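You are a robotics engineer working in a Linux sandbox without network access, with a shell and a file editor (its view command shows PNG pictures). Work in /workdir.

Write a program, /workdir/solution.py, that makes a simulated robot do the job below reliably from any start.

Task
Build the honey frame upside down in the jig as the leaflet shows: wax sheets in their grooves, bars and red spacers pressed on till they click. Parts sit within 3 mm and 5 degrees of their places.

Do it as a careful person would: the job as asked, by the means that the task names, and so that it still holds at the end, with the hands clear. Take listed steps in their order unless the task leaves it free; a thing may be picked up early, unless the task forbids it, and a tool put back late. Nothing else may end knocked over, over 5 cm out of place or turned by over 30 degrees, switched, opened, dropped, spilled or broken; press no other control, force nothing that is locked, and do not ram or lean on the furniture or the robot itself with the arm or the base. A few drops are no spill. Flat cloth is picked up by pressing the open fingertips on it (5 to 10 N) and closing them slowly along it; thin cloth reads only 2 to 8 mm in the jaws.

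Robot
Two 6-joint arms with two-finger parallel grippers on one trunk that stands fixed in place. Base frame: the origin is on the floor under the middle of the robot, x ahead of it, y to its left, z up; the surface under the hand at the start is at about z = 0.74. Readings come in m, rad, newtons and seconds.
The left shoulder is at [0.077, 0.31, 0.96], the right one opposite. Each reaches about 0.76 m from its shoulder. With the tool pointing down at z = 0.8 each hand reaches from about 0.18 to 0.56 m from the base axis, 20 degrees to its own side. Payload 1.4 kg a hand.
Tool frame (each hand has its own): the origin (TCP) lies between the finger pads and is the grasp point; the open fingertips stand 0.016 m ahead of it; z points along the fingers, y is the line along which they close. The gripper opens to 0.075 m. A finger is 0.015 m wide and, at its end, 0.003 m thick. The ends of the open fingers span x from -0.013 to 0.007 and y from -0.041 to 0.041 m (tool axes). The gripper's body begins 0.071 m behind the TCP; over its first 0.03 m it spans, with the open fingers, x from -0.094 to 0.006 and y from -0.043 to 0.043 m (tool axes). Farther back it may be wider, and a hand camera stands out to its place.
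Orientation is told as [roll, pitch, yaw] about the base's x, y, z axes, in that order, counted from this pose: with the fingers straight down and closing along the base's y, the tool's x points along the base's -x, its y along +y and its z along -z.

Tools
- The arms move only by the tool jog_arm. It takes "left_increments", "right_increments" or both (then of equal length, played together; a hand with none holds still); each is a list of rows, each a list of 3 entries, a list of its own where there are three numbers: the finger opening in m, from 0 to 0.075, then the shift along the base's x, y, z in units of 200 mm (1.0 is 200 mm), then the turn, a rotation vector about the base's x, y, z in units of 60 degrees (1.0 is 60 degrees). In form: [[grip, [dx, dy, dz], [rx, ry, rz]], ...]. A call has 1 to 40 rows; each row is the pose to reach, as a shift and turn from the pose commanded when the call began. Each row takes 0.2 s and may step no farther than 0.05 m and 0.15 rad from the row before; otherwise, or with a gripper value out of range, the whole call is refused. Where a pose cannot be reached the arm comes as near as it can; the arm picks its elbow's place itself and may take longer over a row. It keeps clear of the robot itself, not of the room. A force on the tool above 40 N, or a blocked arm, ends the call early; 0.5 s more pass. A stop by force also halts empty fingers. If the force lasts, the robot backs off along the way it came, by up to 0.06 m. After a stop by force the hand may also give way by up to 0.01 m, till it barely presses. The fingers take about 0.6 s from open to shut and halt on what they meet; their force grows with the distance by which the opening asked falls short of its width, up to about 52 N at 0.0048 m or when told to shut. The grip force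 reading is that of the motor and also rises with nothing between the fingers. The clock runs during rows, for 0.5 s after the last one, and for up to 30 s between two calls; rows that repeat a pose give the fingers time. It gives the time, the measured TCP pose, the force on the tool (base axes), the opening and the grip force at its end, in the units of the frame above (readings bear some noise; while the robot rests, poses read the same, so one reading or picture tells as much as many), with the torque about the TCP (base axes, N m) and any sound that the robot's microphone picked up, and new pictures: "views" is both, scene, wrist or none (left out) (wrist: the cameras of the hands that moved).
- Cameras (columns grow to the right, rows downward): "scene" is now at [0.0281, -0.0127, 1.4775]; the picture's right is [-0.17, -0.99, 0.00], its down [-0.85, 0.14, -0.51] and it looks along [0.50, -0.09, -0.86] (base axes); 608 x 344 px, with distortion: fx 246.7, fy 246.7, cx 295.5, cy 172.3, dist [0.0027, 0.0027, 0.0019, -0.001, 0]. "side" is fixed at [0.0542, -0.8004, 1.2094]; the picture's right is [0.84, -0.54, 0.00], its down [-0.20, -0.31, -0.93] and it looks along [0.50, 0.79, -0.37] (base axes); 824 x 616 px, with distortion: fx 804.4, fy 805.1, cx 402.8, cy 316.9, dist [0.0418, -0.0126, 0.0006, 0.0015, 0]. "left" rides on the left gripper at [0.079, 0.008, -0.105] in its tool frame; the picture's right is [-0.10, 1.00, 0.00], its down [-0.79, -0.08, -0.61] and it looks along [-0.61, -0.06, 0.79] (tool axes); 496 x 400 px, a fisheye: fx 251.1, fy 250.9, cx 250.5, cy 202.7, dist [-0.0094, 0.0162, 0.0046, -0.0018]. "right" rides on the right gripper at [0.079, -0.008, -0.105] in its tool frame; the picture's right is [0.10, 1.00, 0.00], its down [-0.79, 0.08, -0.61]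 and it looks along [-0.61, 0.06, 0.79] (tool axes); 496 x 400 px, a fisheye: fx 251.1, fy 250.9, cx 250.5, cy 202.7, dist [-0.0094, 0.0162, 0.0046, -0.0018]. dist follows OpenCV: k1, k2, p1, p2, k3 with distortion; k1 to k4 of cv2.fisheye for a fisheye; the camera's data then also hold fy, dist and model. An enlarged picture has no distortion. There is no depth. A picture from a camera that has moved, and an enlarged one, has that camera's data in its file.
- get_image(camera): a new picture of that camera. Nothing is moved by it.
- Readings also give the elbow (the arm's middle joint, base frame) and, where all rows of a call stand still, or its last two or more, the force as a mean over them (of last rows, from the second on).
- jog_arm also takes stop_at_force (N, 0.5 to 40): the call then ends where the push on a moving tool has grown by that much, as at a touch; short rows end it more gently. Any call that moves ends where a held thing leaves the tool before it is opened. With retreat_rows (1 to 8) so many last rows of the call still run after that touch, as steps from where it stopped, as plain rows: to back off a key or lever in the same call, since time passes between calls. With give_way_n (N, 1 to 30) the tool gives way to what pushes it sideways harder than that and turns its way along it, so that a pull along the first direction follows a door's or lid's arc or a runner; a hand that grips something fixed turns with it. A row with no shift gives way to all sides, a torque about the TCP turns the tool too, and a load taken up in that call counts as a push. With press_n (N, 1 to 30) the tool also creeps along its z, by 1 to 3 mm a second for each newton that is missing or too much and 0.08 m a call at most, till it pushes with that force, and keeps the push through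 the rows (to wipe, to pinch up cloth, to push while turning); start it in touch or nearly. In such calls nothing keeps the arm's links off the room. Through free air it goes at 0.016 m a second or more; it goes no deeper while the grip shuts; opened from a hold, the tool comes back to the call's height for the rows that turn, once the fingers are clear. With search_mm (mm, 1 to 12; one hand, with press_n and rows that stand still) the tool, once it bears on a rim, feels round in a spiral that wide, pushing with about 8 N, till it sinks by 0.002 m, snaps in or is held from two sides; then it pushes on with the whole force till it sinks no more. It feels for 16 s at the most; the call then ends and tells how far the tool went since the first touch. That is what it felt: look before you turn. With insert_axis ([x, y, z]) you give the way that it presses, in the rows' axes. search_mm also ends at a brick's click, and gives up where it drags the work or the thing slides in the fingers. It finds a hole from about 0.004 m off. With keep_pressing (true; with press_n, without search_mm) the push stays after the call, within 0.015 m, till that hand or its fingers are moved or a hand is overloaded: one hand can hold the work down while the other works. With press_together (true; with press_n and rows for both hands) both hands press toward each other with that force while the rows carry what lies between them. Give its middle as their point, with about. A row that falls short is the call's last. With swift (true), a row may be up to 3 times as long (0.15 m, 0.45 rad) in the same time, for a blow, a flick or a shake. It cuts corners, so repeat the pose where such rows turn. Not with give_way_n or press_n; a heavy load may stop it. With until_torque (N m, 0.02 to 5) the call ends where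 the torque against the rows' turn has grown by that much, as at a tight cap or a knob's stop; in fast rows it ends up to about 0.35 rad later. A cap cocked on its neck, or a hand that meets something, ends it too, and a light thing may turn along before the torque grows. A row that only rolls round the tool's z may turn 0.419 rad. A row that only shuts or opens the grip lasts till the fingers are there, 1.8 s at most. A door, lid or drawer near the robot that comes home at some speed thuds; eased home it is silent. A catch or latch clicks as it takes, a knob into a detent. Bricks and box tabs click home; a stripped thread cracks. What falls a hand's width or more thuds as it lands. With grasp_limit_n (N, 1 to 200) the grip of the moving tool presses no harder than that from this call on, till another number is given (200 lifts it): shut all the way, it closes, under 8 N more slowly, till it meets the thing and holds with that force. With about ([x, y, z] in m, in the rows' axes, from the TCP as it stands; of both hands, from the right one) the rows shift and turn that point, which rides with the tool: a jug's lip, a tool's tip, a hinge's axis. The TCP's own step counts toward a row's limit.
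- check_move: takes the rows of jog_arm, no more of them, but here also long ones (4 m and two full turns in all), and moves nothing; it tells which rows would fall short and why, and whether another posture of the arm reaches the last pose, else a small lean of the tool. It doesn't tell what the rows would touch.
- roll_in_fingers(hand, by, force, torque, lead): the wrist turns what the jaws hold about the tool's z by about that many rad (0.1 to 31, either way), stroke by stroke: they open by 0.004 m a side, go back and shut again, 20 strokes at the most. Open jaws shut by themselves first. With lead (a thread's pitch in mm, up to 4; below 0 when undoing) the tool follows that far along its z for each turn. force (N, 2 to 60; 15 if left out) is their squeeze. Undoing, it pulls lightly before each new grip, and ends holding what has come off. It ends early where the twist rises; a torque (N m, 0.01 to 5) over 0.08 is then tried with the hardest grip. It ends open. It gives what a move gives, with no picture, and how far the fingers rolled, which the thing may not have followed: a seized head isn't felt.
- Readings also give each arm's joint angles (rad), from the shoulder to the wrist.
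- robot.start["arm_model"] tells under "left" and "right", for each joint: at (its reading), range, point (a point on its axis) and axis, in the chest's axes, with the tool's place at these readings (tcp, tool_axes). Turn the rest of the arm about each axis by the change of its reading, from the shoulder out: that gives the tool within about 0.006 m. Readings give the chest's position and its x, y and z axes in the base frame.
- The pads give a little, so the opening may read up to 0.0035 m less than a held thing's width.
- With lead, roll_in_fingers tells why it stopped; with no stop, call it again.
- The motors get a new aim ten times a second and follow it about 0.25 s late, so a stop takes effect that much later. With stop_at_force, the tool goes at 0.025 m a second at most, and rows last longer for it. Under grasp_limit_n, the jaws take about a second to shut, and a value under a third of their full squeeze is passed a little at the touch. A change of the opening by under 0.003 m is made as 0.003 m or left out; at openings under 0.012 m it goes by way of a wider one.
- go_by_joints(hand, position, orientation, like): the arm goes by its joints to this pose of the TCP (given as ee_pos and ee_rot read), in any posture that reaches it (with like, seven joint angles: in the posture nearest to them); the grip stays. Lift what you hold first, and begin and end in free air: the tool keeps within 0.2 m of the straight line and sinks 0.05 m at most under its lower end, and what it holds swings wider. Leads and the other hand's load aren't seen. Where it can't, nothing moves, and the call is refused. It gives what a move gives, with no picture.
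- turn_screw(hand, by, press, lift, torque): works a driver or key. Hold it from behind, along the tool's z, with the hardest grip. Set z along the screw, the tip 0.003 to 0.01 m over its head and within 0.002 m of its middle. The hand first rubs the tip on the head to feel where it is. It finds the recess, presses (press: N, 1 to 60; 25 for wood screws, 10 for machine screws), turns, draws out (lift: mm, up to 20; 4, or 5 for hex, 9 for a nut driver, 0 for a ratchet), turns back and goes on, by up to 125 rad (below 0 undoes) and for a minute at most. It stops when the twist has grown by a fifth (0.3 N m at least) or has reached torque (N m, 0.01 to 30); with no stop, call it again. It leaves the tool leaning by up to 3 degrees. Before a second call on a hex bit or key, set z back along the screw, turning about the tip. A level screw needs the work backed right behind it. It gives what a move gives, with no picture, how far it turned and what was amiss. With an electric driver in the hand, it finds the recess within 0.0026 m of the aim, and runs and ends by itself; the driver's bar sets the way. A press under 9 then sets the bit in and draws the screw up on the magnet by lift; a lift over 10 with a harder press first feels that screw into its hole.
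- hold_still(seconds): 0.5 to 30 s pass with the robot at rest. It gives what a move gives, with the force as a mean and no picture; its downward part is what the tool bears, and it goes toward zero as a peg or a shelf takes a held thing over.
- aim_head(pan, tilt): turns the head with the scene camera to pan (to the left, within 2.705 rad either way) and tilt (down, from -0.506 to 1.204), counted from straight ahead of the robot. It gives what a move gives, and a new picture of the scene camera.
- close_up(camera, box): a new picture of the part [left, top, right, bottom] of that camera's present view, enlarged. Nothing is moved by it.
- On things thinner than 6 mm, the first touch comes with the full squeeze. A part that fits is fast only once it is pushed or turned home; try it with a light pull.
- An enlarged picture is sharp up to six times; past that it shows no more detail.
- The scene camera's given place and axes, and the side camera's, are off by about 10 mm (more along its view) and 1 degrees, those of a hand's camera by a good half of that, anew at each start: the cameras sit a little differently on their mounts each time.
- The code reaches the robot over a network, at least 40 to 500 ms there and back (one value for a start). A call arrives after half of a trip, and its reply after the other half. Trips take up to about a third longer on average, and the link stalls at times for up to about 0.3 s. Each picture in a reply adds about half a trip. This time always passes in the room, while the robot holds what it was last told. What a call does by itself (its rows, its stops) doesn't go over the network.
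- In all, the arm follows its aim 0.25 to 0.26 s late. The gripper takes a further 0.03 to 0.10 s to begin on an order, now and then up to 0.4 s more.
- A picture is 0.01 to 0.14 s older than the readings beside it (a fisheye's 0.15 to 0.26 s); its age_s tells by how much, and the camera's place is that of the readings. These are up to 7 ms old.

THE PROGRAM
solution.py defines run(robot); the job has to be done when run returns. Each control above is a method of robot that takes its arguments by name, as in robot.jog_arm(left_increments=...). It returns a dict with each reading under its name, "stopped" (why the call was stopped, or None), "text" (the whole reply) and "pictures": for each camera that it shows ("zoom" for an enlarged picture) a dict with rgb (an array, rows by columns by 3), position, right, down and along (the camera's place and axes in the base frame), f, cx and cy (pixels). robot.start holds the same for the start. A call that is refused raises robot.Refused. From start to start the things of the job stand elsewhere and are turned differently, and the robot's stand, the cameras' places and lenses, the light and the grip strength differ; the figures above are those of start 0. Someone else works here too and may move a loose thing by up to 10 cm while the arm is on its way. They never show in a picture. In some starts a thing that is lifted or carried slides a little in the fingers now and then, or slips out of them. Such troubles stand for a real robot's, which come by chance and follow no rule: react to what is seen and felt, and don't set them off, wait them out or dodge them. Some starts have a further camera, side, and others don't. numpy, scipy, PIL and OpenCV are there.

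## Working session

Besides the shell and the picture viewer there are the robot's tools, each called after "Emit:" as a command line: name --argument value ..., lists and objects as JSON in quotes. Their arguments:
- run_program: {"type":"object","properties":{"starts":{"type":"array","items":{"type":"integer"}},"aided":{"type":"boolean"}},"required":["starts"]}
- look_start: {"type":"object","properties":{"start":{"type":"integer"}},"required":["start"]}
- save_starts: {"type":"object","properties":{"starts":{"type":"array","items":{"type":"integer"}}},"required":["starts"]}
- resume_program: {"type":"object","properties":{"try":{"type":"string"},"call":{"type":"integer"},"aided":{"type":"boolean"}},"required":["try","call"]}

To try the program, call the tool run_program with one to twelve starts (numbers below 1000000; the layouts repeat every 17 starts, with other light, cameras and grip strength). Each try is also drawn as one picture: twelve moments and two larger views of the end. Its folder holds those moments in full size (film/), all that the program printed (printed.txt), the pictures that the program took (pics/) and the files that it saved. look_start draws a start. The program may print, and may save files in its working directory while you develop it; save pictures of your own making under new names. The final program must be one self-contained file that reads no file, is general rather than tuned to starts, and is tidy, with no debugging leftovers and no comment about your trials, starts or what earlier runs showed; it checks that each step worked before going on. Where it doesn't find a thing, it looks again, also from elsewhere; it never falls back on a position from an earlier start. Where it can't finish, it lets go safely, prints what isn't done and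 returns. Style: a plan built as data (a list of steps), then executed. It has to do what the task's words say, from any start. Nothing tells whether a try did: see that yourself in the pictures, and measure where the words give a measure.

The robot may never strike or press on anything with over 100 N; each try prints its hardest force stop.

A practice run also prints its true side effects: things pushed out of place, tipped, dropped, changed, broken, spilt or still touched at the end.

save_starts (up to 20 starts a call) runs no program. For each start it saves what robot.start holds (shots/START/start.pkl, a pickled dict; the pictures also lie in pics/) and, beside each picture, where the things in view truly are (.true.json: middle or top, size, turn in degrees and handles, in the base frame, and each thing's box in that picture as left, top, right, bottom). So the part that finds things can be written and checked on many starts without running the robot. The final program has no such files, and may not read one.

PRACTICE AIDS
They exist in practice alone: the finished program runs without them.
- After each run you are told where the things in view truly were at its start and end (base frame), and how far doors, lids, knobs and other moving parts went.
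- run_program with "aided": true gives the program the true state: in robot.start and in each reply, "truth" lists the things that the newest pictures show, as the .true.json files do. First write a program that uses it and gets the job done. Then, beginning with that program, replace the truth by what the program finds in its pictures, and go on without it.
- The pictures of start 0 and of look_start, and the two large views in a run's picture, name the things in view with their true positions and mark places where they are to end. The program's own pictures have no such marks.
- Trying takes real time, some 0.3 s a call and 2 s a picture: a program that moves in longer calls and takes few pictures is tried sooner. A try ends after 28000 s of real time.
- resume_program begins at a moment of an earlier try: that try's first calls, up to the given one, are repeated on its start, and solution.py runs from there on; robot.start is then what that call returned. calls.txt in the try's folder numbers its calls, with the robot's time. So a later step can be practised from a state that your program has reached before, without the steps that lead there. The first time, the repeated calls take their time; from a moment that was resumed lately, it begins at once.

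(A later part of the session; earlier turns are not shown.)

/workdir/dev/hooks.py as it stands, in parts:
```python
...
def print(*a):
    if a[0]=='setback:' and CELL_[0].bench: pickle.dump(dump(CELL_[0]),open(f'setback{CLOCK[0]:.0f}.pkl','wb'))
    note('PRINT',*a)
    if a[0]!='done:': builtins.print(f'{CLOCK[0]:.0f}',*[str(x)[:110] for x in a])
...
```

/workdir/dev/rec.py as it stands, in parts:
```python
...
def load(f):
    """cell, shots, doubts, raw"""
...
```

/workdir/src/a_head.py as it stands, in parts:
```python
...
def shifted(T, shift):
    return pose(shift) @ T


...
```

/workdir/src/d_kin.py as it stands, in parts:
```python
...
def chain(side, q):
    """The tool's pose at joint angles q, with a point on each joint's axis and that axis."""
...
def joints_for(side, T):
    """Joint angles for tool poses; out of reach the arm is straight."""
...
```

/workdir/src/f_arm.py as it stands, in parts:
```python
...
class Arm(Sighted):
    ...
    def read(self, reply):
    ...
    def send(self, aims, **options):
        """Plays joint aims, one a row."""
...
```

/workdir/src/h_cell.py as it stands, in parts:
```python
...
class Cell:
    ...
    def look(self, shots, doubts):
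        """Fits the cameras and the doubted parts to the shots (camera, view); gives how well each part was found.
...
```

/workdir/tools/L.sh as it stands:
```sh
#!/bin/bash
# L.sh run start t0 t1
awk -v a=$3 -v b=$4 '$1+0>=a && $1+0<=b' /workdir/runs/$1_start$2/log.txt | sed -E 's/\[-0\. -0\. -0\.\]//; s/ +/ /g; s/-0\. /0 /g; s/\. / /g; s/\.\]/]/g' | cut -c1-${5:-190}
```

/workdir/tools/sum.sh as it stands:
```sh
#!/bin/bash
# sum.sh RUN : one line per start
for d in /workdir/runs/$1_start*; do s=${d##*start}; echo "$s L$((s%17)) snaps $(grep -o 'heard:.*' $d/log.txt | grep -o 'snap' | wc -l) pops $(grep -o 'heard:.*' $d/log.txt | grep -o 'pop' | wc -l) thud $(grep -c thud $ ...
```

```bash
cd /workdir; cat dev/hooks.py dev/lib.py dev/see.py
```

```text
# development-only instrumentation, exec'd after lib.py inside a try
import os,builtins,traceback
LOG=open('log.txt','w',buffering=1); COUNT=[0]; CLOCK=[0]; LAST=[None]; TRUTH=[None]; SAVE=[True]; GROUPS=[[]]
def note(*a): builtins.print(f'{CLOCK[0]:6.1f}',*a,file=LOG)
CELL_=[None]
def print(*a):
    if a[0]=='setback:' and CELL_[0].bench: pickle.dump(dump(CELL_[0]),open(f'setback{CLOCK[0]:.0f}.pkl','wb'))
    note('PRINT',*a)
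    if a[0]!='done:': builtins.print(f'{CLOCK[0]:.0f}',*[str(x)[:110] for x in a])
SC=np.array([1e3]*3+[180/np.pi]*3)
def A(v,p=1): return np.array2string(np.asarray(v),precision=p,suppress_small=True,max_line_width=200).replace('  ',' ').replace('  ',' ').replace('[ ','[')
def snap(groups,views=None):
    views=views or list(dict.fromkeys(g.view for g in groups))
    if views:
        COUNT[0]+=1; ims=[draw(v,groups,1,1.15) for v in views]
        W=np.zeros((max(i.shape[0] for i in ims),sum(i.shape[1] for i in ims),3),np.uint8); x=0
        for i in ims: W[:i.shape[0],x:x+i.shape[1]]=i; x+=i.shape[1]
        cv2.imwrite(f'v{COUNT[0]:03d}.jpg',W[...,::-1],[1,85])
    return f'v{COUNT[0]:03d}'
def wrap(cls,name,after=None,before=None):
    glob_=isinstance(cls,dict); f=cls[name] if glob_ else getattr(cls,name)
    def g(*a,**k):
        b=before(*a,**k) if before else None
        r=f(*a,**k)
        if after: after(r,b,*a,**k)
        return r
    if glob_: cls[name]=g
    else: setattr(cls,name,g)
def inb(cell,T): return A(gap(np.eye(4),inverse(cell.bench.T)@T)*SC)
def share(groups):
    n=sum(g.matches(1.2).max(1).sum() for g in groups); w=sum(g.worth.sum() for g in groups); return f'{n/max(w,1):.2f}/{w:.0f}'
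RATED=[]
def fit_a(g,b,views,targets,*a,**k):
    FITS[0]+=1; LASTFIT[0]=(g,views,targets); c=CELL_[0]; t=targets[0]
    if len(targets)==1 and isinstance(t,Part) and t not in c.parts and agreement(g,t)>0.3: RATED.append(f"{agreement(g,t):.2f}/{evidence(g):.0f}@{(apply(inverse(c.bench.T),t.middle())*1e3).round().astype(int).tolist()}u{t.T[2,2]:.0f}".replace(' ',''))
LASTFIT=[None]; GUESSES=[]
FITS=[0]; wrap(globals(),'fit',fit_a)
def guess_a(r,b,c,*a):
    g,views,targets=LASTFIT[0]
    GUESSES.append((r.odds,g,{t:agreement(g,t) for t in targets if isinstance(t,Part)},{v:share([x for x in g if x.view is v and not (isinstance(x.body,Part) and not x.body.seated)]) for v in views},{t:share([x for x in g if x.body is t]) for t in targets},r.strays))
wrap(Cell,'guess',guess_a)
def vdump(v): return {k_:(cv2.imencode('.png',v_)[1] if k_=='rgb' else v_) for k_,v_ in v.__dict__.items() if k_!='smooth'}
def dump(c):
    cams={}
    for cam in [c.head]+c.arms:
        d={k:v for k,v in cam.__dict__.items() if k not in('robot','whole','fingers','palm','links','held')}
        d['whole']={k:v for k,v in cam.whole.__dict__.items() if k not in('smooth','rgb')}; h=getattr(cam,'held',None); d['held']=c.parts.index(h) if h in c.parts else None; cams[cam.name]=d
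    return dict(cams=cams,parts=[(p.kind.name,p.T,p.seated) for p in c.parts],lost=[p.lost for p in c.parts],bench=c.bench.T,backdrop=[b.T for b in c.backdrop if b.name=='backdrop'],truth=TRUTH[0],clock=CLOCK[0])
def look_b(c,shots,doubts,**k):
    FITS[0]=0; GUESSES.clear()
    return ([cam.eye() for cam,v in shots],{p:p.T.copy() for p in doubts},time.process_time(),SAVE[0] and pickle.dumps(dict(dump(c),shots=[(cam.name,vdump(v)) for cam,v in shots if v],doubts=[(c.parts.index(p),b) for p,b in doubts.items() if p in c.parts])))
def look_a(found,b,c,shots,doubts,**k):
    t=time.process_time()-b[2]
    if not GUESSES: return
    GROUPS[:]=max(GUESSES,key=lambda g:g[0])[1:]; groups=GROUPS[0]
    n=snap(groups,[v for cam,v in shots if v])
    s=' '.join(f"{cam.name[0]}:{GROUPS[2].get(v)} d{np.linalg.norm(gap(e,cam.eye())[:3])*1e3:.1f}" for (cam,v),e in zip(shots,b[0]) if v)
    note(n,s,*[f"| {p.name} {'' if p in found else 'NOT '}{GROUPS[1].get(p,0):.2f} {GROUPS[3].get(p)} {inb(c,p.T)} mv{np.linalg.norm(gap(T,p.T)[:3])*1e3:.1f}" for p,T in b[1].items()],f'f{FITS[0]} t{t:.1f}',*[f'stray {k.name} {v}' for k,v in GROUPS[4].items()])
    if SAVE[0]: open(f'{n}.pkl','wb').write(b[3])
wrap(Cell,'look',look_a,look_b)
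wrap(Cell,'find_lens',lambda g,b,c,arm: note('lens',arm.name,A(gap(b,arm.lens)*SC)),lambda c,arm:arm.lens.copy())
wrap(Cell,'find_bench',lambda ok,b,c,v: note(snap(LASTFIT[0][0]),'bench',ok and f'{agreement(LASTFIT[0][0],c.bench):.2f}',ok and A(gap(np.eye(4),c.bench.T)*SC)))
wrap(Cell,'find',lambda ok,b,c,p,cam,view,*a,**k: note('find',p.name,cam.name,snap([],[view]) if b[2] else '',ok and inb(c,p.T),ok and truth(c,p),'|',*RATED,f't{time.process_time()-b[1]:.0f}'),lambda c,*a:(RATED.clear(),time.process_time(),c.table is not None))
def route_a(w,b,c,arm,goal,*a,**k):
    t=time.process_time()-b
    if w is None or t>2.5: note('route',arm.name,None if w is None else len(w),f't{t:.1f}')
wrap(Cell,'route',route_a,lambda *a,**k:time.process_time())
def read_a(r,b,arm,reply):
    CLOCK[0]=reply['clock']; LAST[0]=reply
    for line in reply['text'].split('\n'):
        if not line.startswith(('left_','right_','clock','chest','head pan','left joints','right joints','truth','picture','stops so far')) and line.strip(): note('   >>',line[:260])
wrap(Arm,'read',read_a)
def g6(a,b): return A(gap(a,b)*SC)
def st(arm): return f"w{arm.width*1e3:.1f} F{A(arm.force)}"
wrap(Arm,'steady',lambda r,b,a,T,*k,**kw: note('  steady',a.name[0],g6(T,a.T),f'miss{a.miss(T)*1e3:.1f}',st(a),f'{CLOCK[0]-b:.0f}s'),lambda *a,**k:CLOCK[0])
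wrap(Arm,'slide',lambda r,b,a,T,*k,**kw: (a.held and 'point' in kw) or note('  slide',a.name[0],g6(T,a.T),f'miss{a.miss(T)*1e3:.1f}',st(a),*([f'push {-k[2][2]:.0f}'] if len(k)>2 else [])))
wrap(Arm,'travel',lambda r,b,a,qs,*k,**kw: note('  travel',a.name[0],len(qs),A(qs[-1],2),A((a.q-qs[-1])*1e3,0),st(a)))
wrap(Arm,'set_opening',lambda r,b,a,o,**kw: note('  jaws',a.name[0],f'{o*1e3:.0f}',st(a),LAST[0][a.name+'_grip_force']))
KINDS={'frame spacer':RED,'grooved top bar':TOP,'side bar':SIDE,'thin bottom bar':BOTTOM,'wax foundation sheet':WAX}
def truth(cell,part):
    """true pose of the thing nearest to part, in the bench frame (aided runs)"""
    th=[t for t in (TRUTH[0] or []) if KINDS.get(t['name']) is part.kind]
    if not th: return ''
    y0=round((cell.bench.T[1,3]+0.03)/0.05)*0.05-0.03; c=apply(inverse(cell.bench.T),part.middle())
    t=min(th,key=lambda t:np.linalg.norm(np.array(t['centre'])-(0.465,y0,.74)-c))
    return f"TRUE {A((np.array(t['centre'])-(0.465,y0,.74))*1e3)} yaw {t['yaw']} tilt {t['tilt']} est {A(c*1e3)}"
class Tap:
    def __init__(s,r): s._r=r; s.start=r.start; s.Refused=r.Refused; s.n=0
    def __getattr__(s,n):
        f=getattr(s._r,n)
        def g(**k):
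            r=f(**k); s.n+=1
            if r.get('truth'): TRUTH[0]=r['truth']['things'] if isinstance(r['truth'],dict) else r['truth']
            return r
        return g
def desc(h,p):
    if not h: return 'NONE'
    T=p.T@h.tool; return f"{h.arm.name[0]}{h.cost:.2f}@{(apply(h.tool,Z*.01)*1e3).round().astype(int).tolist()} w{h.width*1e3:.0f} t{np.degrees(np.arccos(-T[2,2])):.0f} k{np.degrees(np.arcsin(abs(T[2,1]))):.0f}".replace(', ',',')
def lag(a):
    g=gap(chain(a.side,a.q)[0],chain(a.side,a.aim)[0]); return f'{np.linalg.norm(g[:3]):.3f} {np.linalg.norm(g[3:]):.2f}'
wrap(Hands,'bring',lambda r,b,c,arm,T,*a,**k: note('    part',inb(c,arm.held.T),A(k['force']) if 'force' in k else '',st(arm),*(['lag',lag(arm)] if np.linalg.norm(k.get('force',0))>5 else [])))
for _n in ('grasp','lift','put','press','let_go','hand_over'):
    wrap(Hands,_n,(lambda n:lambda r,b,c,*a,**k: note('==',n,'done',f'clicks {c.clicks()}' if n=='press' else f'purchase {a[0].purchase()*1e3:.1f}' if n in('lift','put') else '',truth(c,b) if b else ''))(_n),lambda c,x,*a,**k: x if isinstance(x,Part) else x.held)
wrap(globals(),'next_leg',lambda r,b,c,p,src,seat: note('#####',p.name,'SEAT' if r[0] is seat else 'via',inb(c,r[0].T),desc(r[1],p),f't{time.process_time()-b:.1f}'),lambda *a:time.process_time())
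wrap(globals(),'hold_to_press',lambda h,b,c,p,pt,poke: note('### press',p.name,A(pt*1e3),'poke'*poke,desc(h,p)))
wrap(Cell,'__init__',lambda r,b,c,robot: CELL_.__setitem__(0,c))
_run=run
LAYOUT=[None]; SETUP=[lambda s:None]
def run(robot):
    for k in range(17):
        if np.allclose(pickle.load(open(f'/workdir/shots/{k}/start.pkl','rb'))['right_ee_pos'],robot.start['right_ee_pos'],atol=0.004): LAYOUT[0]=k
    note('layout',LAYOUT[0]); SETUP[0](LAYOUT[0])
    try: _run(Tap(robot))
    except BaseException: note(traceback.format_exc()); raise
    finally: note('END cpu',round(time.process_time()))
import sys,pickle,time,glob,json
for _f in sorted(glob.glob('/workdir/src/[a-y]_*.py')): exec(compile(open(_f).read(),_f,'exec'))
np.set_printoptions(precision=2,suppress=True,linewidth=170)
def draw(v,groups,scale=2,gain=1.2):
    im=cv2.resize(np.clip(v.rgb*gain,0,255).astype(np.uint8),None,fx=scale,fy=scale,interpolation=cv2.INTER_CUBIC)
    for g in groups:
        if g.view is not v: continue
        uv=v.project(apply(g.body.T,g.local))[0]; m=g.matches(1.2).max(1)/g.worth if hasattr(g,'quality') else np.zeros(len(uv))
        for u,k in zip(uv,m):
            cv2.circle(im,tuple(np.rint(((u+0.5)*scale-0.5)*16).astype(int)),18,(0,60,255) if k>0.4 else (255,0,60),-1,cv2.LINE_AA,4)
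    return im
def tile(ims,n,out):
    h=max(i.shape[0] for i in ims); w=max(i.shape[1] for i in ims); W=np.zeros((h*((len(ims)+n-1)//n),w*n,3),np.uint8)
    for k,i in enumerate(ims): W[(k//n)*h:(k//n)*h+i.shape[0],(k%n)*w:(k%n)*w+i.shape[1]]=i
    cv2.imwrite(out,W[...,::-1])
def read_pose(r,h): return pose(r[h+'_ee_pos'],Rotation.from_euler('xyz',r[h+'_ee_rot']).as_matrix()@DOWN)
def true_things(s):
    seen={}
    for f in glob.glob(f'/workdir/shots/{s%17}/pics/*.true.json'):
        for th in json.load(open(f))['things']: seen[(th['name'],tuple(th['centre']))]=th
    return [seen[k] for k in sorted(seen)]
def true_world(s):
    th=true_things(s); y0=min(t['centre'][1] for t in th if t['name']=='side bar')-0.285
    B=[Body('bench',BENCH,pose((.465,y0,.74)))]
    for t in th:
        sh={'frame spacer':SPACER,'grooved top bar':TOP_BAR,'side bar':SIDE_BAR,'thin bottom bar':BOTTOM_BAR,'wax foundation sheet':SHEET}.get(t['name'])
        if sh: B.append(Body(t['name'],sh,pose((*t['centre'][:2],t['foot_top_z'][0]),turn(Z*(t['yaw']+90)*DEG))))
    return B
# replays looks and draws them: see.py run_startS/vNNN ...
import sys; ARGS=sys.argv[1:]
src=open('/workdir/dev/bench.py').read().split("if __name__")[0]; exec(src)
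rows=[]
_g=Cell.guess
def g(self,shots,doubts,before,strays):
    r=_g(self,shots,doubts,before,strays); print('   ',{k.name:v for k,v in strays.items()},f'odds {r.odds:.1f}',{k.name:round(float(v),2) for k,v in r.ratings.items()},[terr(self,RAW,p).round(1) for p in doubts if terr(self,RAW,p) is not None]); return r
Cell.guess=g
for a in ARGS:
    c,sh,db,RAW=load(f'/workdir/runs/{a}.pkl'); print(a,RAW['clock'],[terr(c,RAW,p) for p in db]); c.look(sh,db)
    G=edge_groups([v for _,v in sh],[c.bench]+[p for p in c.parts if p.seated or p in db],c.bodies())
    for x in G: x.measure(7)
    ims=[draw(v,G,1,1.1) for _,v in sh]; rows.append(np.hstack([np.pad(i,((0,496-i.shape[0]),(0,0),(0,0))) for i in ims]))
tile(rows,1,'/tmp/o.png')
```

```bash
cd /workdir; tools/sum.sh 028; tools/L.sh 028 35 120 340 200
```

```text
34 L0 snaps 6 pops 0 thud 0 done 9 setb 0 via 1 repress 1 noroute 2 leant 0 purch 6 10 10 10 26 35 4 7 7 6  1085.0 END cpu 89
35 L1 snaps 0 pops 0 thud 0 done 1 setb 7 via 4 repress 0 noroute 12 leant 0 purch 6   517.5 END cpu 174
36 L2 snaps 6 pops 0 thud 0 done 9 setb 0 via 1 repress 0 noroute 3 leant 0 purch 7 10 10 10 26 36 4 6 5 7  1043.0 END cpu 79
37 L3 snaps 6 pops 0 thud 0 done 10 setb 2 via 1 repress 1 noroute 2 leant 0 purch 7 10 6 4 10 4 25 35 3 7 6 6  1273.4 END cpu 114
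38 L4 snaps 9 pops 3 thud 0 done 9 setb 2 via 0 repress 4 noroute 6 leant 0 purch 7 10 10 11 22 38 4 7 6  1236.0 END cpu 103
39 L5 snaps 6 pops 0 thud 0 done 9 setb 1 via 2 repress 1 noroute 3 leant 0 purch 7 4 4 3 22 37 3 6 6 6  1068.8 END cpu 145
40 L6 snaps 5 pops 0 thud 1 done 8 setb 7 via 1 repress 1 noroute 3 leant 0 purch 7 10 9 3 23 37 4 7 5 5  2291.2 END cpu 362
41 L7 snaps 6 pops 0 thud 0 done 9 setb 1 via 1 repress 0 noroute 4 leant 0 purch 7 10 10 4 27 35 4 6 5 6   950.5 END cpu 85
42 L8 snaps 6 pops 0 thud 1 done 9 setb 2 via 2 repress 1 noroute 0 leant 0 purch 7 10 10 10 26 39 4 6 5 5 7 7  1405.9 END cpu 130
43 L9 snaps 6 pops 0 thud 0 done 9 setb 4 via 1 repress 0 noroute 0 leant 0 purch 7 10 10 3 4 23 37 4 5 7 6  1404.9 END cpu 120
44 L10 snaps 1 pops 0 thud 0 done 2 setb 7 via 0 repress 1 noroute 0 leant 0 purch 5 11 10   693.2 END cpu 247
45 L11 snaps 6 pops 0 thud 0 done 9 setb 0 via 1 repress 2 noroute 1 leant 0 purch 7 10 4 4 35 28 4 6 6 5  1020.9 END cpu 83
 128.5 steady r [-0.2 0.2 -0.2 -0.1 0.1 0 ] miss0.5 w21.5 F[1.3 -1.1 -1.2] 9s
 131.1 part [-0.6 0.1 25.7 0.1 -0.2 0.1] w21.5 F[-0.8 -0.1 0.3]
 133.4 part [-0.1 -0.7 20.2 -0.1 -0.1 0 ] w21.5 F[-6.8 -1.5 0.9]
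 133.4 == put done purchase 7.7 TRUE [0 0 28] yaw -90.0 tilt 0 est [-0.1 -0.6 28.2]
 134.9 jaws r 36 w35.5 F[-1.5 -0.3 0.4] 0.1
 137.8 slide r [1.4 1.4 1.8 0.6 -0.7 0 ] miss2.1 w35.5 F[-1.5 -2 0 ]
 137.8 == let_go done TRUE [0 0 28] yaw -90.0 tilt 0 est [-0.1 -0.6 28.2]
 137.8 v010 l:0.87/108 d1.3 l:0.86/142 d1.3 l:0.85/177 d1.3 r:0.91/116 d1.1 r:0.86/131 d1.1 s:0.77/112 d0.5 s:0.84/71 d0.5 s:0.74/105 d0.5 | top bar 0.57 0.61/875 [0.6 0.1 20.3 0 -1 0 ] mv0.7 f5 t1.1
 137.8 PRINT done: lay the top bar in the jig, groove up
 137.8 ##### side bar SEAT [0 -173.5 20 0 0 0 ] l1.51@[0,0,126] w22 t70 k0 t7.1
 161.0 travel l 3 [0.1 0.88 -0.51 -0.2 -1.18 -1.9 ] [-5 -15 9 -26 18 17] w43.8 F[-5.7 -3.1 -1 ]
 161.0 v011 l:0.70/27 d5.5 s:0.77/174 d0.9 | side bar 0.50 0.55/58 [74.8 285.1 6 0.1 0 -0.4] mv0.3 f12 t1.0
 170.4 steady l [2.8 -0.3 -5.4 0.2 -0.7 0.1] miss3.3 w43.8 F[0.2 -0.9 -1.3] 9s
 172.9 slide l [-11.6 -1.3 3.4 -0.4 3.9 0.1] miss11.7 w43.8 F[-0.7 -0.4 1.5]
 188.6 steady l [-7.6 -2.6 0.5 -0.3 2.7 0 ] miss8.0 w43.8 F[2.5 1.5 -1.2] 16s
 188.6 PRINT setback: the hand does not get to the side bar
 189.9 jaws l 44 w43.8 F[-1.4 -0.4 -0.6] 0.1
 191.4 jaws l 58 w57.8 F[1.5 0.7 -0.5] 0.0
 194.7 slide l [14.4 2.4 3.8 0.7 -5.5 0.1] miss14.7 w57.8 F[-4.9 -4.9 -2.7]
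 194.7 == let_go done 
 203.0 travel l 2 [0.59 -0.04 0.22 -0.18 0 0.01] [23 -20 13 3 -18 6] w57.8 F[3.3 1.5 2.2]
 204.3 jaws r 36 w35.5 F[1 0.1 -0.1] 0.0
 211.0 travel r 1 [-0.59 -0.04 0.22 -0.18 0 -0.01] [10 4 -5 -7 4 7] w35.5 F[2.4 -1.2 1 ]
 211.0 v012 s:0.77/300 d0.5 s:0.75/305 d0.5 s:0.75/387 d0.5 | top bar 0.64 0.73/413 [0.5 0 20.7 0.1 -1.2 0 ] mv0.9 f3 t0.3
 211.0 ##### side bar SEAT [0 -173.5 20 0 0 0 ] l2.04@[0,0,126] w22 t70 k0 t16.8
 237.3 travel l 2 [0.11 0.9 -0.52 -0.18 -1.18 -1.95] [4 -16 6 -43 12 7] w43.8 F[-4 -3.6 -1.8]
 237.3 v013 l:0.91/31 d3.6 s:0.76/174 d0.8 | side bar 0.39 0.49/72 [75.7 285.1 5.9 0.1 0 -1.3] mv0.9 f12 t1.0
 246.9 steady l [22.2 3.5 -9.2 0.9 -7.2 0 ] miss22.7 w43.8 F[-8.9 -6.9 -4.3] 10s
 249.6 slide l [9.4 -2.9 13.3 -3.3 -2.5 1.4] miss10.6 w43.4 F[8.9 2.4 3.5]
 265.4 steady l [9.9 -3.8 10.8 -2.8 -2.1 1.1] miss11.1 w43.4 F[4.1 -0.2 2.1] 16s
 265.4 PRINT setback: the hand does not get to the side bar
 266.7 jaws l 44 w43.4 F[4 -0.6 2.9] 0.1
 268.2 jaws l 57 w56.8 F[9.6 1 3.7] 0.0
 271.0 slide l [4.8 0.6 -11.2 1 -1.3 -0.4] miss5.9 w57.4 F[2.5 -1.4 -1.4]
 273.5 slide l [2.1 0.3 -17.8 1.2 -0.1 -0.5] miss5.8 w57.4 F[5.8 -0.3 -2 ]
 276.0 slide l [10.9 0.9 -11.3 1.7 -3.8 -0.6] miss11.5 w57.4 F[-6.8 -7 -3 ]
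 276.0 == let_go done 
 284.5 travel l 2 [0.59 -0.04 0.22 -0.18 0 0.01] [47 -33 42 -19 -35 6] w57.4 F[3.4 1.5 2.5]
 285.8 jaws r 36 w35.5 F[1.1 -0.3 0.2] 0.1
 285.8 v014 s:0.78/300 d0.6 s:0.76/305 d0.6 s:0.75/387 d0.6 | top bar 0.64 0.74/413 [0.5 0 20.7 0.1 -1.3 0 ] mv0.9 f3 t0.3
 285.8 ##### side bar SEAT [0 -173.5 20 0 0 0 ] l2.44@[0,0,100] w22 t60 k0 t26.3
 321.6 travel l 2 [0.1 0.87 -0.56 -0.21 -1.01 -1.86] [3 -24 37 -23 15 23] w44.4 F[-6.3 -2.9 -1.1]
 321.6 v015 l:0.88/93 d0.0 s:0.73/173 d0.0 | side bar NOT 0.27 0.30/66 [75.7 285.1 5.9 0.1 0 -1.3] mv0.0 f12 t1.2
 321.6 PRINT setback: the side bar is not seen where it should be
 324.7 jaws l 44 w44.4 F[-5.9 -2.3 -1.3] 0.0
 332.9 travel l 2 [0.59 -0.04 0.22 -0.18 0 0.01] [49 -33 42 -7 -35 2] w44.4 F[1.2 -0.4 -0.7]
 334.2 jaws r 36 w35.5 F[0.4 -0.4 0 ] 0.0
 334.2 v016 s:0.78/300 d0.3 s:0.78/302 d0.3 s:0.76/385 d0.3 | top bar 0.64 0.75/413 [0.6 0 20.7 0.1 -1.4 0 ] mv0.9 f3 t0.3
 334.2 ##### side bar via [-127.4 13.4 60 0 0 135.4] l0.43@[0,0,60] w22 t65 k0 t9.0
 334.2 route left None t1.5
 334.2 route left None t1.2
 334.2 route left None t1.4
 334.2 route left None t0.9
 334.2 PRINT setback: no clear way for the left arm
```

```bash
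cd /workdir; tools/L.sh 028 35 0 100 220; tools/L.sh 028 35 334 520 200; ls runs/028_start35 runs/028_start35/film
```

```text
 0.0 layout None
 2.1 travel l 1 [0.36 0.21 0.06 -0.12 0.01 -0.06] [3 -6 10 -16 7 -3] w75.0 F[-4.2 -1.1 -1.4]
 3.4 jaws l 75 w75.0 F[-3 -0.4 -1.9] 0.1
 5.2 jaws l 20 w19.8 F[-1.7 -0.1 -1.1] 0.1
 5.2 lens left [5.8 0.7 0.5 0 -0.2 -0.1]
 7.8 travel l 1 [0.59 -0.04 0.22 -0.18 0 0.01] [-5 12 -7 7 5 -9] w19.8 F[1.9 0.7 2.1]
 11.7 travel r 1 [-0.36 0.21 0.06 -0.12 -0.01 0.06] [5 -7 -7 -3 4 -5] w75.0 F[1.3 0 0.7]
 13.0 jaws r 75 w75.0 F[0.7 0.5 1.1] 0.0
 15.0 jaws r 20 w19.8 F[0.2 0.3 0.7] 0.0
 15.0 lens right [0.1 -0.9 -3.1 -0.1 0.8 0.5]
 17.5 travel r 1 [-0.59 -0.04 0.22 -0.18 0 -0.01] [5 11 -4 2 -5 3] w19.8 F[0.6 0.8 1.2]
 17.5 v001 bench 0.77 [467.3 -84.3 740 0 0 -0.4]
 17.5 find top bar scene [91.1 -56.1 0.1 0 -0.1 4.2] TRUE [91 -56 8] yaw -86.0 tilt 0 est [91.1 -56.1 8.1] | 0.88/78@[91,-56,8]u1 0.41/-4@[91,-56,11]u-0 0.54/30@[90,-56,8]u-1 0.38/-1@[84,-57,11]u-0 t1
 17.5 find bottom bar scene [188.9 -27.3 -0.3 0.1 -0.1 -13.2] TRUE [188 -27 5] yaw -103.0 tilt 90 est [188.9 -27.3 4.6] | 0.93/26@[189,-27,5]u1 t0
 17.5 find spacer scene [-168.8 163.7 0 0 0 19.5] TRUE [-169 163 7] yaw -70.0 tilt 0 est [-168.8 163.7 7.4] | 0.85/21@[-169,164,7]u1 0.43/0@[-170,161,10]u0 0.42/18@[-169,164,7]u-1 0.43/5@[-170,161,10]u-0 0.31/-8@[-170,16
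 17.5 find spacer scene [156 356.3 0 0 0 4.6] TRUE [155 355 7] yaw 95.0 tilt 0 est [156 356.3 7.4] | 0.70/13@[156,356,7]u1 0.41/2@[163,365,7]u1 0.37/-2@[162,364,10]u0 0.35/2@[156,356,7]u-1 0.45/4@[152,352,10]u-0 0.41/1@[
 28.2 travel l 1 [-0.25 0.58 -0.08 -0.89 -0.7 -0.66] [4 -12 8 4 8 10] w19.8 F[0.7 0.8 0.3]
 28.2 v002 l:0.87/172 d10.9 | top bar 0.76 0.82/59 [90.4 -55.8 0.4 0 -0.4 4.2] mv0.8 | bottom bar 0.69 0.88/23 [188.6 -27.1 -0.4 0 -0.3 -13.2] mv0.4 f4 t0.2
 34.9 travel l 1 [-1.19 1.08 -0.42 -0.3 0.97 -0.69] [4 -12 7 -6 -14 8] w19.8 F[0 0.9 1.1]
 34.9 v003 l:0.87/195 d14.7 | top bar 0.79 0.83/70 [90.4 -56.5 0.3 0.1 -0.7 4.2] mv0.7 | bottom bar 0.76 0.90/21 [188.1 -27.1 0.1 -0.2 -0.6 -13.1] mv0.7 f4 t0.2
 44.5 travel l 1 [0.59 -0.04 0.22 -0.18 0 0.01] [-9 10 -8 6 10 -1] w19.8 F[4.3 2.7 1.7]
 49.8 travel r 1 [0.03 0.78 -0.62 -0.25 0.43 -0.05] [-3 -11 9 5 -13 4] w19.8 F[-6.2 -0.3 -1.7]
 49.8 v004 r:0.78/184 d4.5 | top bar 0.86 0.90/83 [90.6 -56.3 0.5 0.1 -1.1 4.3] mv0.4 | bottom bar 0.78 0.91/24 [187.4 -26.9 0.6 -0.1 -0.8 -13.2] mv0.8 f4 t0.2
 54.7 travel r 1 [0.66 0.78 -0.3 -0.35 -0.78 -0.12] [-6 -6 -7 2 16 4] w19.8 F[0.3 0.1 0.7]
 54.7 v005 r:0.79/190 d3.0 | top bar 0.86 0.93/50 [90.4 -56.5 0.5 0.1 -1.4 4.3] mv0.3 | bottom bar 0.61 0.83/11 [187.1 -26.8 0.9 0.1 -1 -13.3] mv0.5 f4 t0.1
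 61.5 travel r 1 [-0.59 -0.04 0.22 -0.18 0 -0.01] [5 8 -6 -5 -9 -5] w19.8 F[2.5 -1.6 -0.4]
 62.8 jaws l 20 w19.8 F[1.8 1 1.2] 0.0
 64.1 jaws r 20 w19.8 F[2.5 -0.6 1.2] 0.0
 64.1 ##### top bar SEAT [0 0 20 0 0 0] r0.09@[0,-25,10] w22 t30 k1 t0.1
 72.4 travel r 2 [0.2 1.09 -0.63 -0.54 0.51 1.48] [-4 -19 16 -12 -11 -10] w43.8 F[2.5 -1 0.5]
 72.4 v006 r:0.86/119 d2.8 r:0.91/177 d2.8 s:0.79/156 d0.6 s:0.81/217 d0.6 | top bar 0.66 0.73/429 [91.1 -56.3 0.4 0.1 -0.4 4.3] mv0.7 f4 t0.6
 78.0 steady r [-0.1 0.3 1 -0.1 0.1 0 ] miss0.5 w43.8 F[3.4 0.8 -0.1] 6s
 80.4 slide r [-0.7 -0.4 -0.5 -0.1 0 -0.2] miss0.9 w43.8 F[1.6 0.7 0.9]
 84.1 steady r [-0.5 -0.7 0.3 -0.1 -0.1 0 ] miss0.8 w43.8 F[-2.2 -0.8 -0.5] 4s
 87.4 slide r [0.5 -2.3 -0.7 -0.3 0.2 -0.4] miss2.4 w35.8 F[8.4 0.4 5.6]
 90.0 slide r [-1.5 -1.3 -1 -0.2 0.1 0.1] miss2.0 w29.8 F[1.5 0.7 5.3]
 91.9 jaws r 0 w21.6 F[0.8 -0.3 4.4] 36.2
 91.9 == grasp done TRUE [88 -56 8] yaw -86.0 tilt 0 est [91 -56.4 8.4]
 94.4 slide r [-2.4 -0.9 -3.3 -0.2 0.5 0 ] miss3.0 w21.6 F[-2.2 -0.6 -1.5]
 94.4 v007 r:0.91/88 d1.1 s:0.75/136 d0.8 s:0.81/217 d0.8 | top bar 0.65 0.73/332 [85.7 -57.4 15.8 -0.2 0.5 4.1] mv3.0 f4 t0.5
 94.4 == lift done purchase 6.7 TRUE [86 -57 24] yaw -86.0 tilt 1 est [85.8 -57.4 23.8]
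 334.2 jaws r 36 w35.5 F[0.4 -0.4 0 ] 0.0
 334.2 v016 s:0.78/300 d0.3 s:0.78/302 d0.3 s:0.76/385 d0.3 | top bar 0.64 0.75/413 [0.6 0 20.7 0.1 -1.4 0 ] mv0.9 f3 t0.3
 334.2 ##### side bar via [-127.4 13.4 60 0 0 135.4] l0.43@[0,0,60] w22 t65 k0 t9.0
 334.2 route left None t1.5
 334.2 route left None t1.2
 334.2 route left None t1.4
 334.2 route left None t0.9
 334.2 PRINT setback: no clear way for the left arm
 350.9 jaws l 44 w44.4 F[1.7 0.5 0.7] 0.0
 352.2 jaws r 36 w35.5 F[0.5 -0.3 -0.1] 0.1
 352.2 v017 s:0.78/300 d0.2 s:0.78/302 d0.2 s:0.76/385 d0.2 | top bar 0.64 0.74/413 [0.6 0 20.7 0.1 -1.4 0 ] mv0.9 f3 t0.3
 352.2 ##### side bar via [-127.4 13.4 60 0 0 135.4] l0.93@[0,0,60] w22 t65 k0 t21.0
 352.2 route left None t1.8
 352.2 route left None t1.7
 352.2 route left None t1.5
 352.2 route left None t0.5
 352.2 PRINT setback: no clear way for the left arm
 381.4 jaws l 44 w44.4 F[1.2 0.7 0.1] 0.1
 382.7 jaws r 36 w35.5 F[0.4 -0.1 0.1] 0.1
 382.7 v018 s:0.78/300 d0.1 s:0.78/302 d0.1 s:0.76/385 d0.1 | top bar 0.64 0.75/413 [0.6 0 20.7 0.1 -1.4 0 ] mv0.9 f3 t0.3
 382.7 ##### side bar via [-103 58.8 129.4 -35.3 14.5 131.6] l0.47@[0,0,80] w22 t65 k0 t29.2
 420.2 travel l 2 [0.21 1.05 -0.57 -0.16 -1.07 1.05] [5 -121 202 -132 -1 85] w44.4 F[-5.4 -1.2 2.1]
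 420.2 v019 l:0.77/49 d2.5 s:0.72/129 d0.4 | side bar 0.42 0.60/115 [75.4 334.8 6.1 -0.2 0 -0.2] mv0.4 f12 t0.8
 429.5 steady l [-13.8 -2.9 -7.9 0.3 3.2 2.1] miss14.3 w44.4 F[-1.6 -1.1 -0.3] 9s
 429.5 v020 l:0.74/51 d1.3 s:0.73/129 d0.3 | side bar 0.52 0.64/112 [75.1 334.7 6 -0.1 0 -0.3] mv0.3 f12 t0.8
 438.7 steady l [-13.6 -4.2 -13.7 0.2 3.5 1.8] miss14.8 w44.4 F[3.3 2.9 0.3] 9s
 438.7 v021 l:0.68/47 d1.1 s:0.73/129 d0.7 | side bar 0.48 0.62/101 [74.9 334.9 5.4 0 0 0.3] mv0.7 f12 t0.7
 447.9 steady l [-14.4 -4.2 -13.6 0 3.6 1.8] miss15.5 w44.4 F[-2.4 -0.9 0.3] 9s
 452.3 slide l [-12.5 -4.6 -12 -0.8 2.5 2 ] miss13.8 w44.5 F[-5.2 -3.7 2.4]
 467.9 steady l [-12.5 -4.6 -14.8 -0.1 2 1.7] miss14.1 w44.6 F[4.1 0.9 -1.5] 16s
 467.9 PRINT setback: the hand does not get to the side bar
 469.2 jaws l 44 w44.6 F[1.9 0.1 -0.2] 1.5
 470.7 jaws l 59 w58.6 F[-3.3 -2.4 1.2] 0.1
 473.9 slide l [-5.1 -10.9 -15 -0.4 -0.7 1.5] miss12.8 w58.9 F[4.6 -3.2 0.4]
 473.9 == let_go done 
 482.4 travel l 2 [0.59 -0.04 0.22 -0.18 0 0.01] [39 -59 87 -49 -18 31] w58.6 F[1.7 0 0.8]
 483.7 jaws r 36 w35.5 F[0.4 0 0 ] 0.1
 483.7 v022 s:0.72/301 d1.2 s:0.76/307 d1.2 s:0.78/387 d1.2 | top bar 0.66 0.72/412 [0.5 0 20.8 0.2 -1.5 0 ] mv0.9 f3 t0.3
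 483.7 ##### side bar via [-103 58.8 129.4 -35.3 14.5 131.6] l0.92@[0,0,80] w22 t65 k0 t29.3
 483.7 route left None t0.9
 483.7 route left None t1.0
 483.7 route left None t0.7
 483.7 route left None t0.7
 483.7 PRINT setback: no clear way for the left arm
 516.2 jaws l 44 w43.6 F[0.1 0.2 0.6] 0.0
 517.5 jaws r 36 w35.5 F[0.2 0.1 0 ] 0.0
 517.5 PRINT NOT DONE: press on the right side bar
 517.5 PRINT NOT DONE: press on the middle side bar
 517.5 PRINT NOT DONE: press on the left side bar
 517.5 PRINT NOT DONE: slide the left wax sheet into its grooves
 517.5 PRINT NOT DONE: slide the right wax sheet into its grooves
 517.5 PRINT NOT DONE: press on the bottom bar
 517.5 PRINT NOT DONE: press on the left spacer
 517.5 PRINT NOT DONE: press on the right spacer
 517.5 END cpu 174
runs/028_start35:
calls.txt
film
film.png
log.txt
pics
printed.txt
setback189.pkl
setback265.pkl
setback322.pkl
setback334.pkl
setback352.pkl
setback468.pkl
setback484.pkl
solution.py
v001.jpg
v002.jpg
v002.pkl
v003.jpg
v003.pkl
v004.jpg
v004.pkl
v005.jpg
v005.pkl
v006.jpg
v006.pkl
v007.jpg
v007.pkl
v008.jpg
v008.pkl
v009.jpg
v009.pkl
v010.jpg
v010.pkl
v011.jpg
v011.pkl
v012.jpg
v012.pkl
v013.jpg
v013.pkl
v014.jpg
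v014.pkl
v015.jpg
v015.pkl
v016.jpg
v016.pkl
v017.jpg
v017.pkl
v018.jpg
v018.pkl
v019.jpg
v019.pkl
v020.jpg
v020.pkl
v021.jpg
v021.pkl
v022.jpg
v022.pkl

runs/028_start35/film:
00_0s.png
01_19s.png
02_41s.png
03_71s.png
04_90s.png
05_116s.png
06_158s.png
07_201s.png
08_250s.png
09_335s.png
10_420s.png
11_518s.png
```

View /workdir/runs/028_start35/v011.jpg

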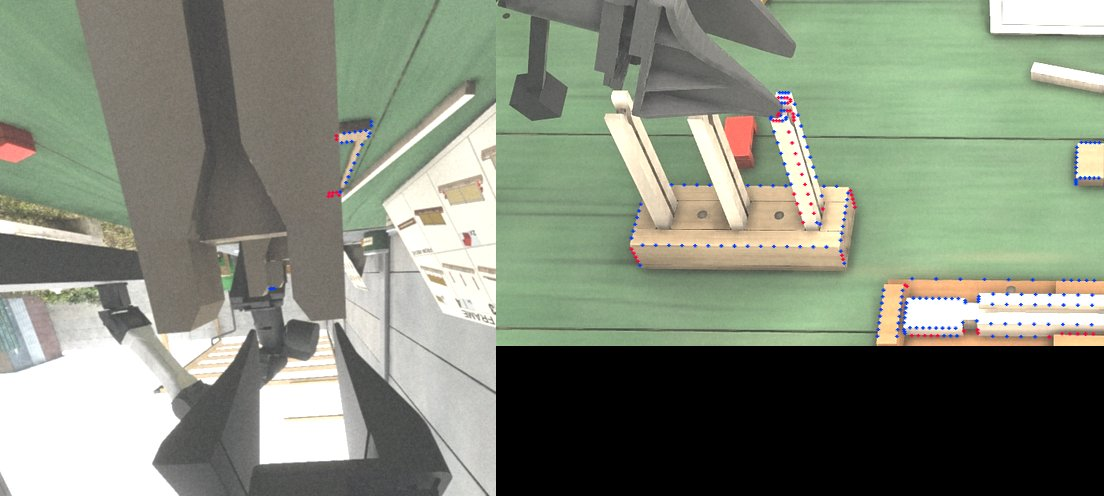

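```bash
cd /workdir; python3 -c "
import cv2,numpy as np
ims=[cv2.imread('runs/028_start35/film/'+n) for n in ('07_201s.png','08_250s.png','10_420s.png')]
print([i.shape for i in ims])
cv2.imwrite('/tmp/o.png',np.vstack([ims[1],ims[2]]))
"; grep -n "" runs/028_start35/calls.txt | sed -n '60,100p' | cut -c1-200
```

```text
[(400, 640, 3), (400, 640, 3), (400, 640, 3)]
60:60 120.3 s close_up
61:61 120.6 s close_up
62:62 120.9 s close_up
63:63 121.2 s close_up
64:64 121.5 s close_up
65:65 121.9 s close_up
66:66 128.5 s jog_arm
67:67 131.1 s jog_arm
68:68 133.4 s jog_arm
69:69 134.9 s jog_arm
70:70 137.8 s jog_arm
71:71 138.0 s close_up
72:72 138.4 s close_up
73:73 138.7 s close_up
74:74 139.0 s close_up
75:75 139.3 s close_up
76:76 139.6 s close_up
77:77 139.9 s close_up
78:78 140.2 s close_up
79:79 158.1 s jog_arm
80:80 161.0 s jog_arm
81:81 161.2 s close_up
82:82 161.5 s close_up
83:83 166.5 s jog_arm
84:84 170.4 s jog_arm
85:85 172.9 s jog_arm
86:86 176.8 s jog_arm
87:87 180.7 s jog_arm
88:88 184.6 s jog_arm
89:89 188.6 s jog_arm
90:90 189.9 s jog_arm
91:91 191.4 s jog_arm
92:92 194.7 s jog_arm
93:93 200.9 s jog_arm
94:94 203.0 s jog_arm
95:95 204.3 s jog_arm
96:96 209.3 s jog_arm
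97:97 211.0 s jog_arm
98:98 211.2 s close_up
99:99 211.5 s close_up
100:100 211.8 s close_up
```

View /tmp/o.png

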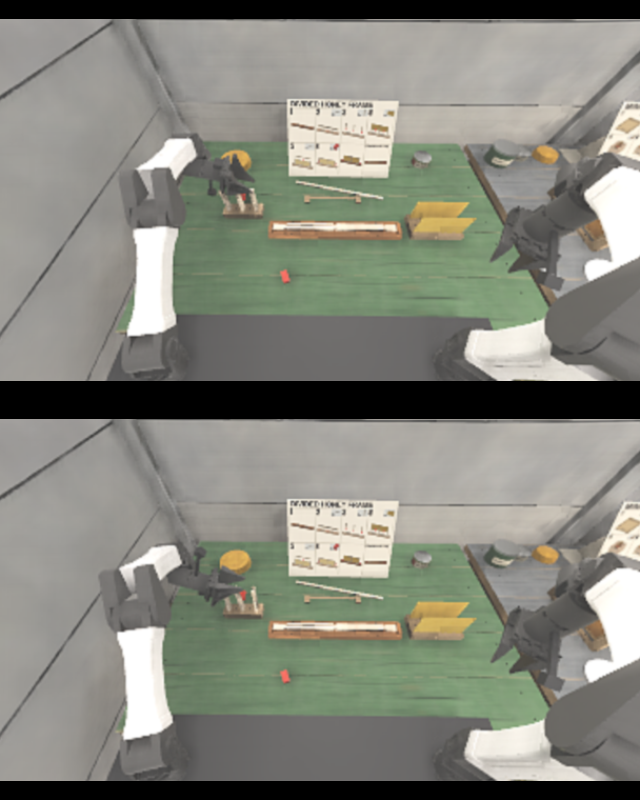

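```bash
cd /workdir; cat dev/rec.py; ls dev; cat solution.py; cat dev/study2.py
```

```text
exec(open('/workdir/dev/lib.py').read())
KN={k.name:k for k in (TOP,SIDE,WAX,BOTTOM,RED)}
class _Fake: start=pickle.load(open('/workdir/shots/0/start.pkl','rb'))
class _Bare:
    def bare(s,p): return True
def vload(vd):
    v=View.__new__(View); v.__dict__.update(vd)
    if 'rgb' in vd: v.rgb=cv2.imdecode(v.rgb,1); v.smooth=cv2.GaussianBlur(v.rgb.astype(np.float32),(0,0),0.8)
    return v
def load(f):
    """cell, shots, doubts, raw"""
    d=pickle.load(open(f,'rb')); c=Builder(_Fake); c.bench=Body('bench',BENCH,d['bench'],False); c.table=_Bare()
    c.backdrop=[Body("backdrop",[box((0,100),(0,30),(-50,290),"unknown")],T) for T in d['backdrop']]+[Body('wall',WALL,c.bench.T)]
    for n,T,seated in d['parts']: p=Part(KN[n],T); p.seated=seated; c.parts.append(p)
    cams={x.name:x for x in [c.head]+c.arms}
    for n,cd in d['cams'].items():
        cams[n].__dict__.update(cd); cams[n].whole=vload(cd['whole']); cams[n].held=None if cd['held'] is None else c.parts[cd['held']]
    for a in c.arms: a.arrange()
    for a in c.arms: a.__dict__.setdefault('sag',np.zeros(6))
    return c,[(cams[n],vload(vd)) for n,vd in d.get('shots',())],{c.parts[i]:b for i,b in d.get('doubts',())},d
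__pycache__
an_fr.py
an_steps.py
an_tint.py
audit.py
audit2.py
bench.py
ex.py
fing.py
hooks.py
kin.py
lib.py
mask.py
meas.py
plan0.py
rec.py
see.py
shape0.py
study.py
study2.py
try1.py
exec(open('/workdir/dev/lib.py').read()); exec(open('/workdir/dev/hooks.py').read())
SETBACKS=7
exec(open('/workdir/dev/lib.py').read())
class Fake:
    def __init__(s,k): s.start=pickle.load(open(f'/workdir/shots/{k}/start.pkl','rb'))
class Bare:
    def bare(s,p): return True
KIND={'frame spacer':RED,'grooved top bar':TOP,'side bar':SIDE,'thin bottom bar':BOTTOM,'wax foundation sheet':WAX}
def fake_cell(s):
    c=Builder(Fake(s)); W=true_world(s); c.bench=Body('bench',BENCH,W[0].T,False); c.parts=[Part(KIND[b.name],b.T) for b in W[1:]]; c.backdrop=[Body('wall',WALL,c.bench.T)]; c.table=Bare()
    return c
def desc(h,p):
    if not h: return 'NONE'
    T=p.T@h.tool; return f"{h.arm.name[0]}{h.cost:.1f}@{(apply(h.tool,Z*.01)*1e3).round().astype(int).tolist()[1:]}w{h.width*1e3:.0f}t{np.degrees(np.arccos(-T[2,2])):.0f}k{np.degrees(np.arcsin(abs(T[2,1]))):.0f}".replace(', ',',').replace('k0','')
if __name__=='__main__':
  which=eval(sys.argv[1])
  for s in map(int,sys.argv[2:]):
    c=fake_cell(s); out=[]; t=time.time()
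    for i,step in enumerate(PLAN):
        seat=c.seat(step); p=c.choose(step.kind,seat); o=''; src=Berth(p.T,.025 if p.kind in(SIDE,WAX) else .01); B=None
        try:
          for _ in range(3*(i in which)):
            if src.aloft: B,h=seat,hold_to_carry(c,[c.other(h.arm)],p,src,seat)
            else: B,h=next_leg(c,p,src,seat)
            o+=desc(h,p); p.T=B.T; src=B
            if B is seat:
                o+='s%.2f'%max(slack(h.arm.joints(seat.T@tw@h.tool)) for tw in TWINS); break
            g=gap(np.eye(4),inverse(c.bench.T)@B.T); o+=f'>({g[0]*1e3:.0f},{g[1]*1e3:.0f},{np.degrees(g[5]):.0f}{",air%.0f"%np.degrees(np.arccos(B.T[2,2])) if B.aloft else ""})'
        except Trouble: o+='NONE'
        if o: out.append(o)
        p.T=seat.T; p.seated=True
    print(s,round(c.bench.T[1,3],2),' | '.join(out),f'{time.time()-t:.0f}s',flush=True)
```

```bash
cd /workdir; cp solution.py /tmp/driver.py; cat > solution.py <<'E'
exec(open('/workdir/dev/rec.py').read())
def run(robot):
    c,sh,db,raw=load('/workdir/runs/028_start35/v011.pkl'); c.look(sh,db)
    for x in [c,c.head]+c.arms: x.robot=robot
    a=c.arms[0]; P=lambda v:(np.asarray(v)*1e3).round().astype(int).tolist()
    _r=a.read
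    def rd(reply):
        _r(reply); t=[l for l in reply['text'].split('\n') if not l.startswith(('left_','right_','clock','chest','head pan','truth','picture','stops so far')) and l.strip()]
        print('q',P(a.q),'q-aim',P(a.q-a.aim),'F',a.force,P(reply['left_joint angles']),*[x[:100] for x in t])
    a.read=rd
    q0=a.aim.copy(); print('aim',P(q0),'sag',P(a.sag),a.rests)
    def rest(q): a.send([q+TREMOR*(-1)**k*max(1-k/14,0) for k in range(15)])
    rest(q0)
    T=chain(1,q0)[0]
    for dz in (-0.01,-0.02,-0.028,0,0.03):
        rest(joints_for(1,shifted(T,Z*dz)))
    for d in ((0,0,0,-.1,0,0),(0,0,0,-.2,0,0),(0,0,0,0,.1,0),(0,0,0,0,0,.15),(0,0,0,0,0,0)):
        rest(joints_for(1,shifted(T,Z*0.03))+d)
E
```

```text
(no output)
```

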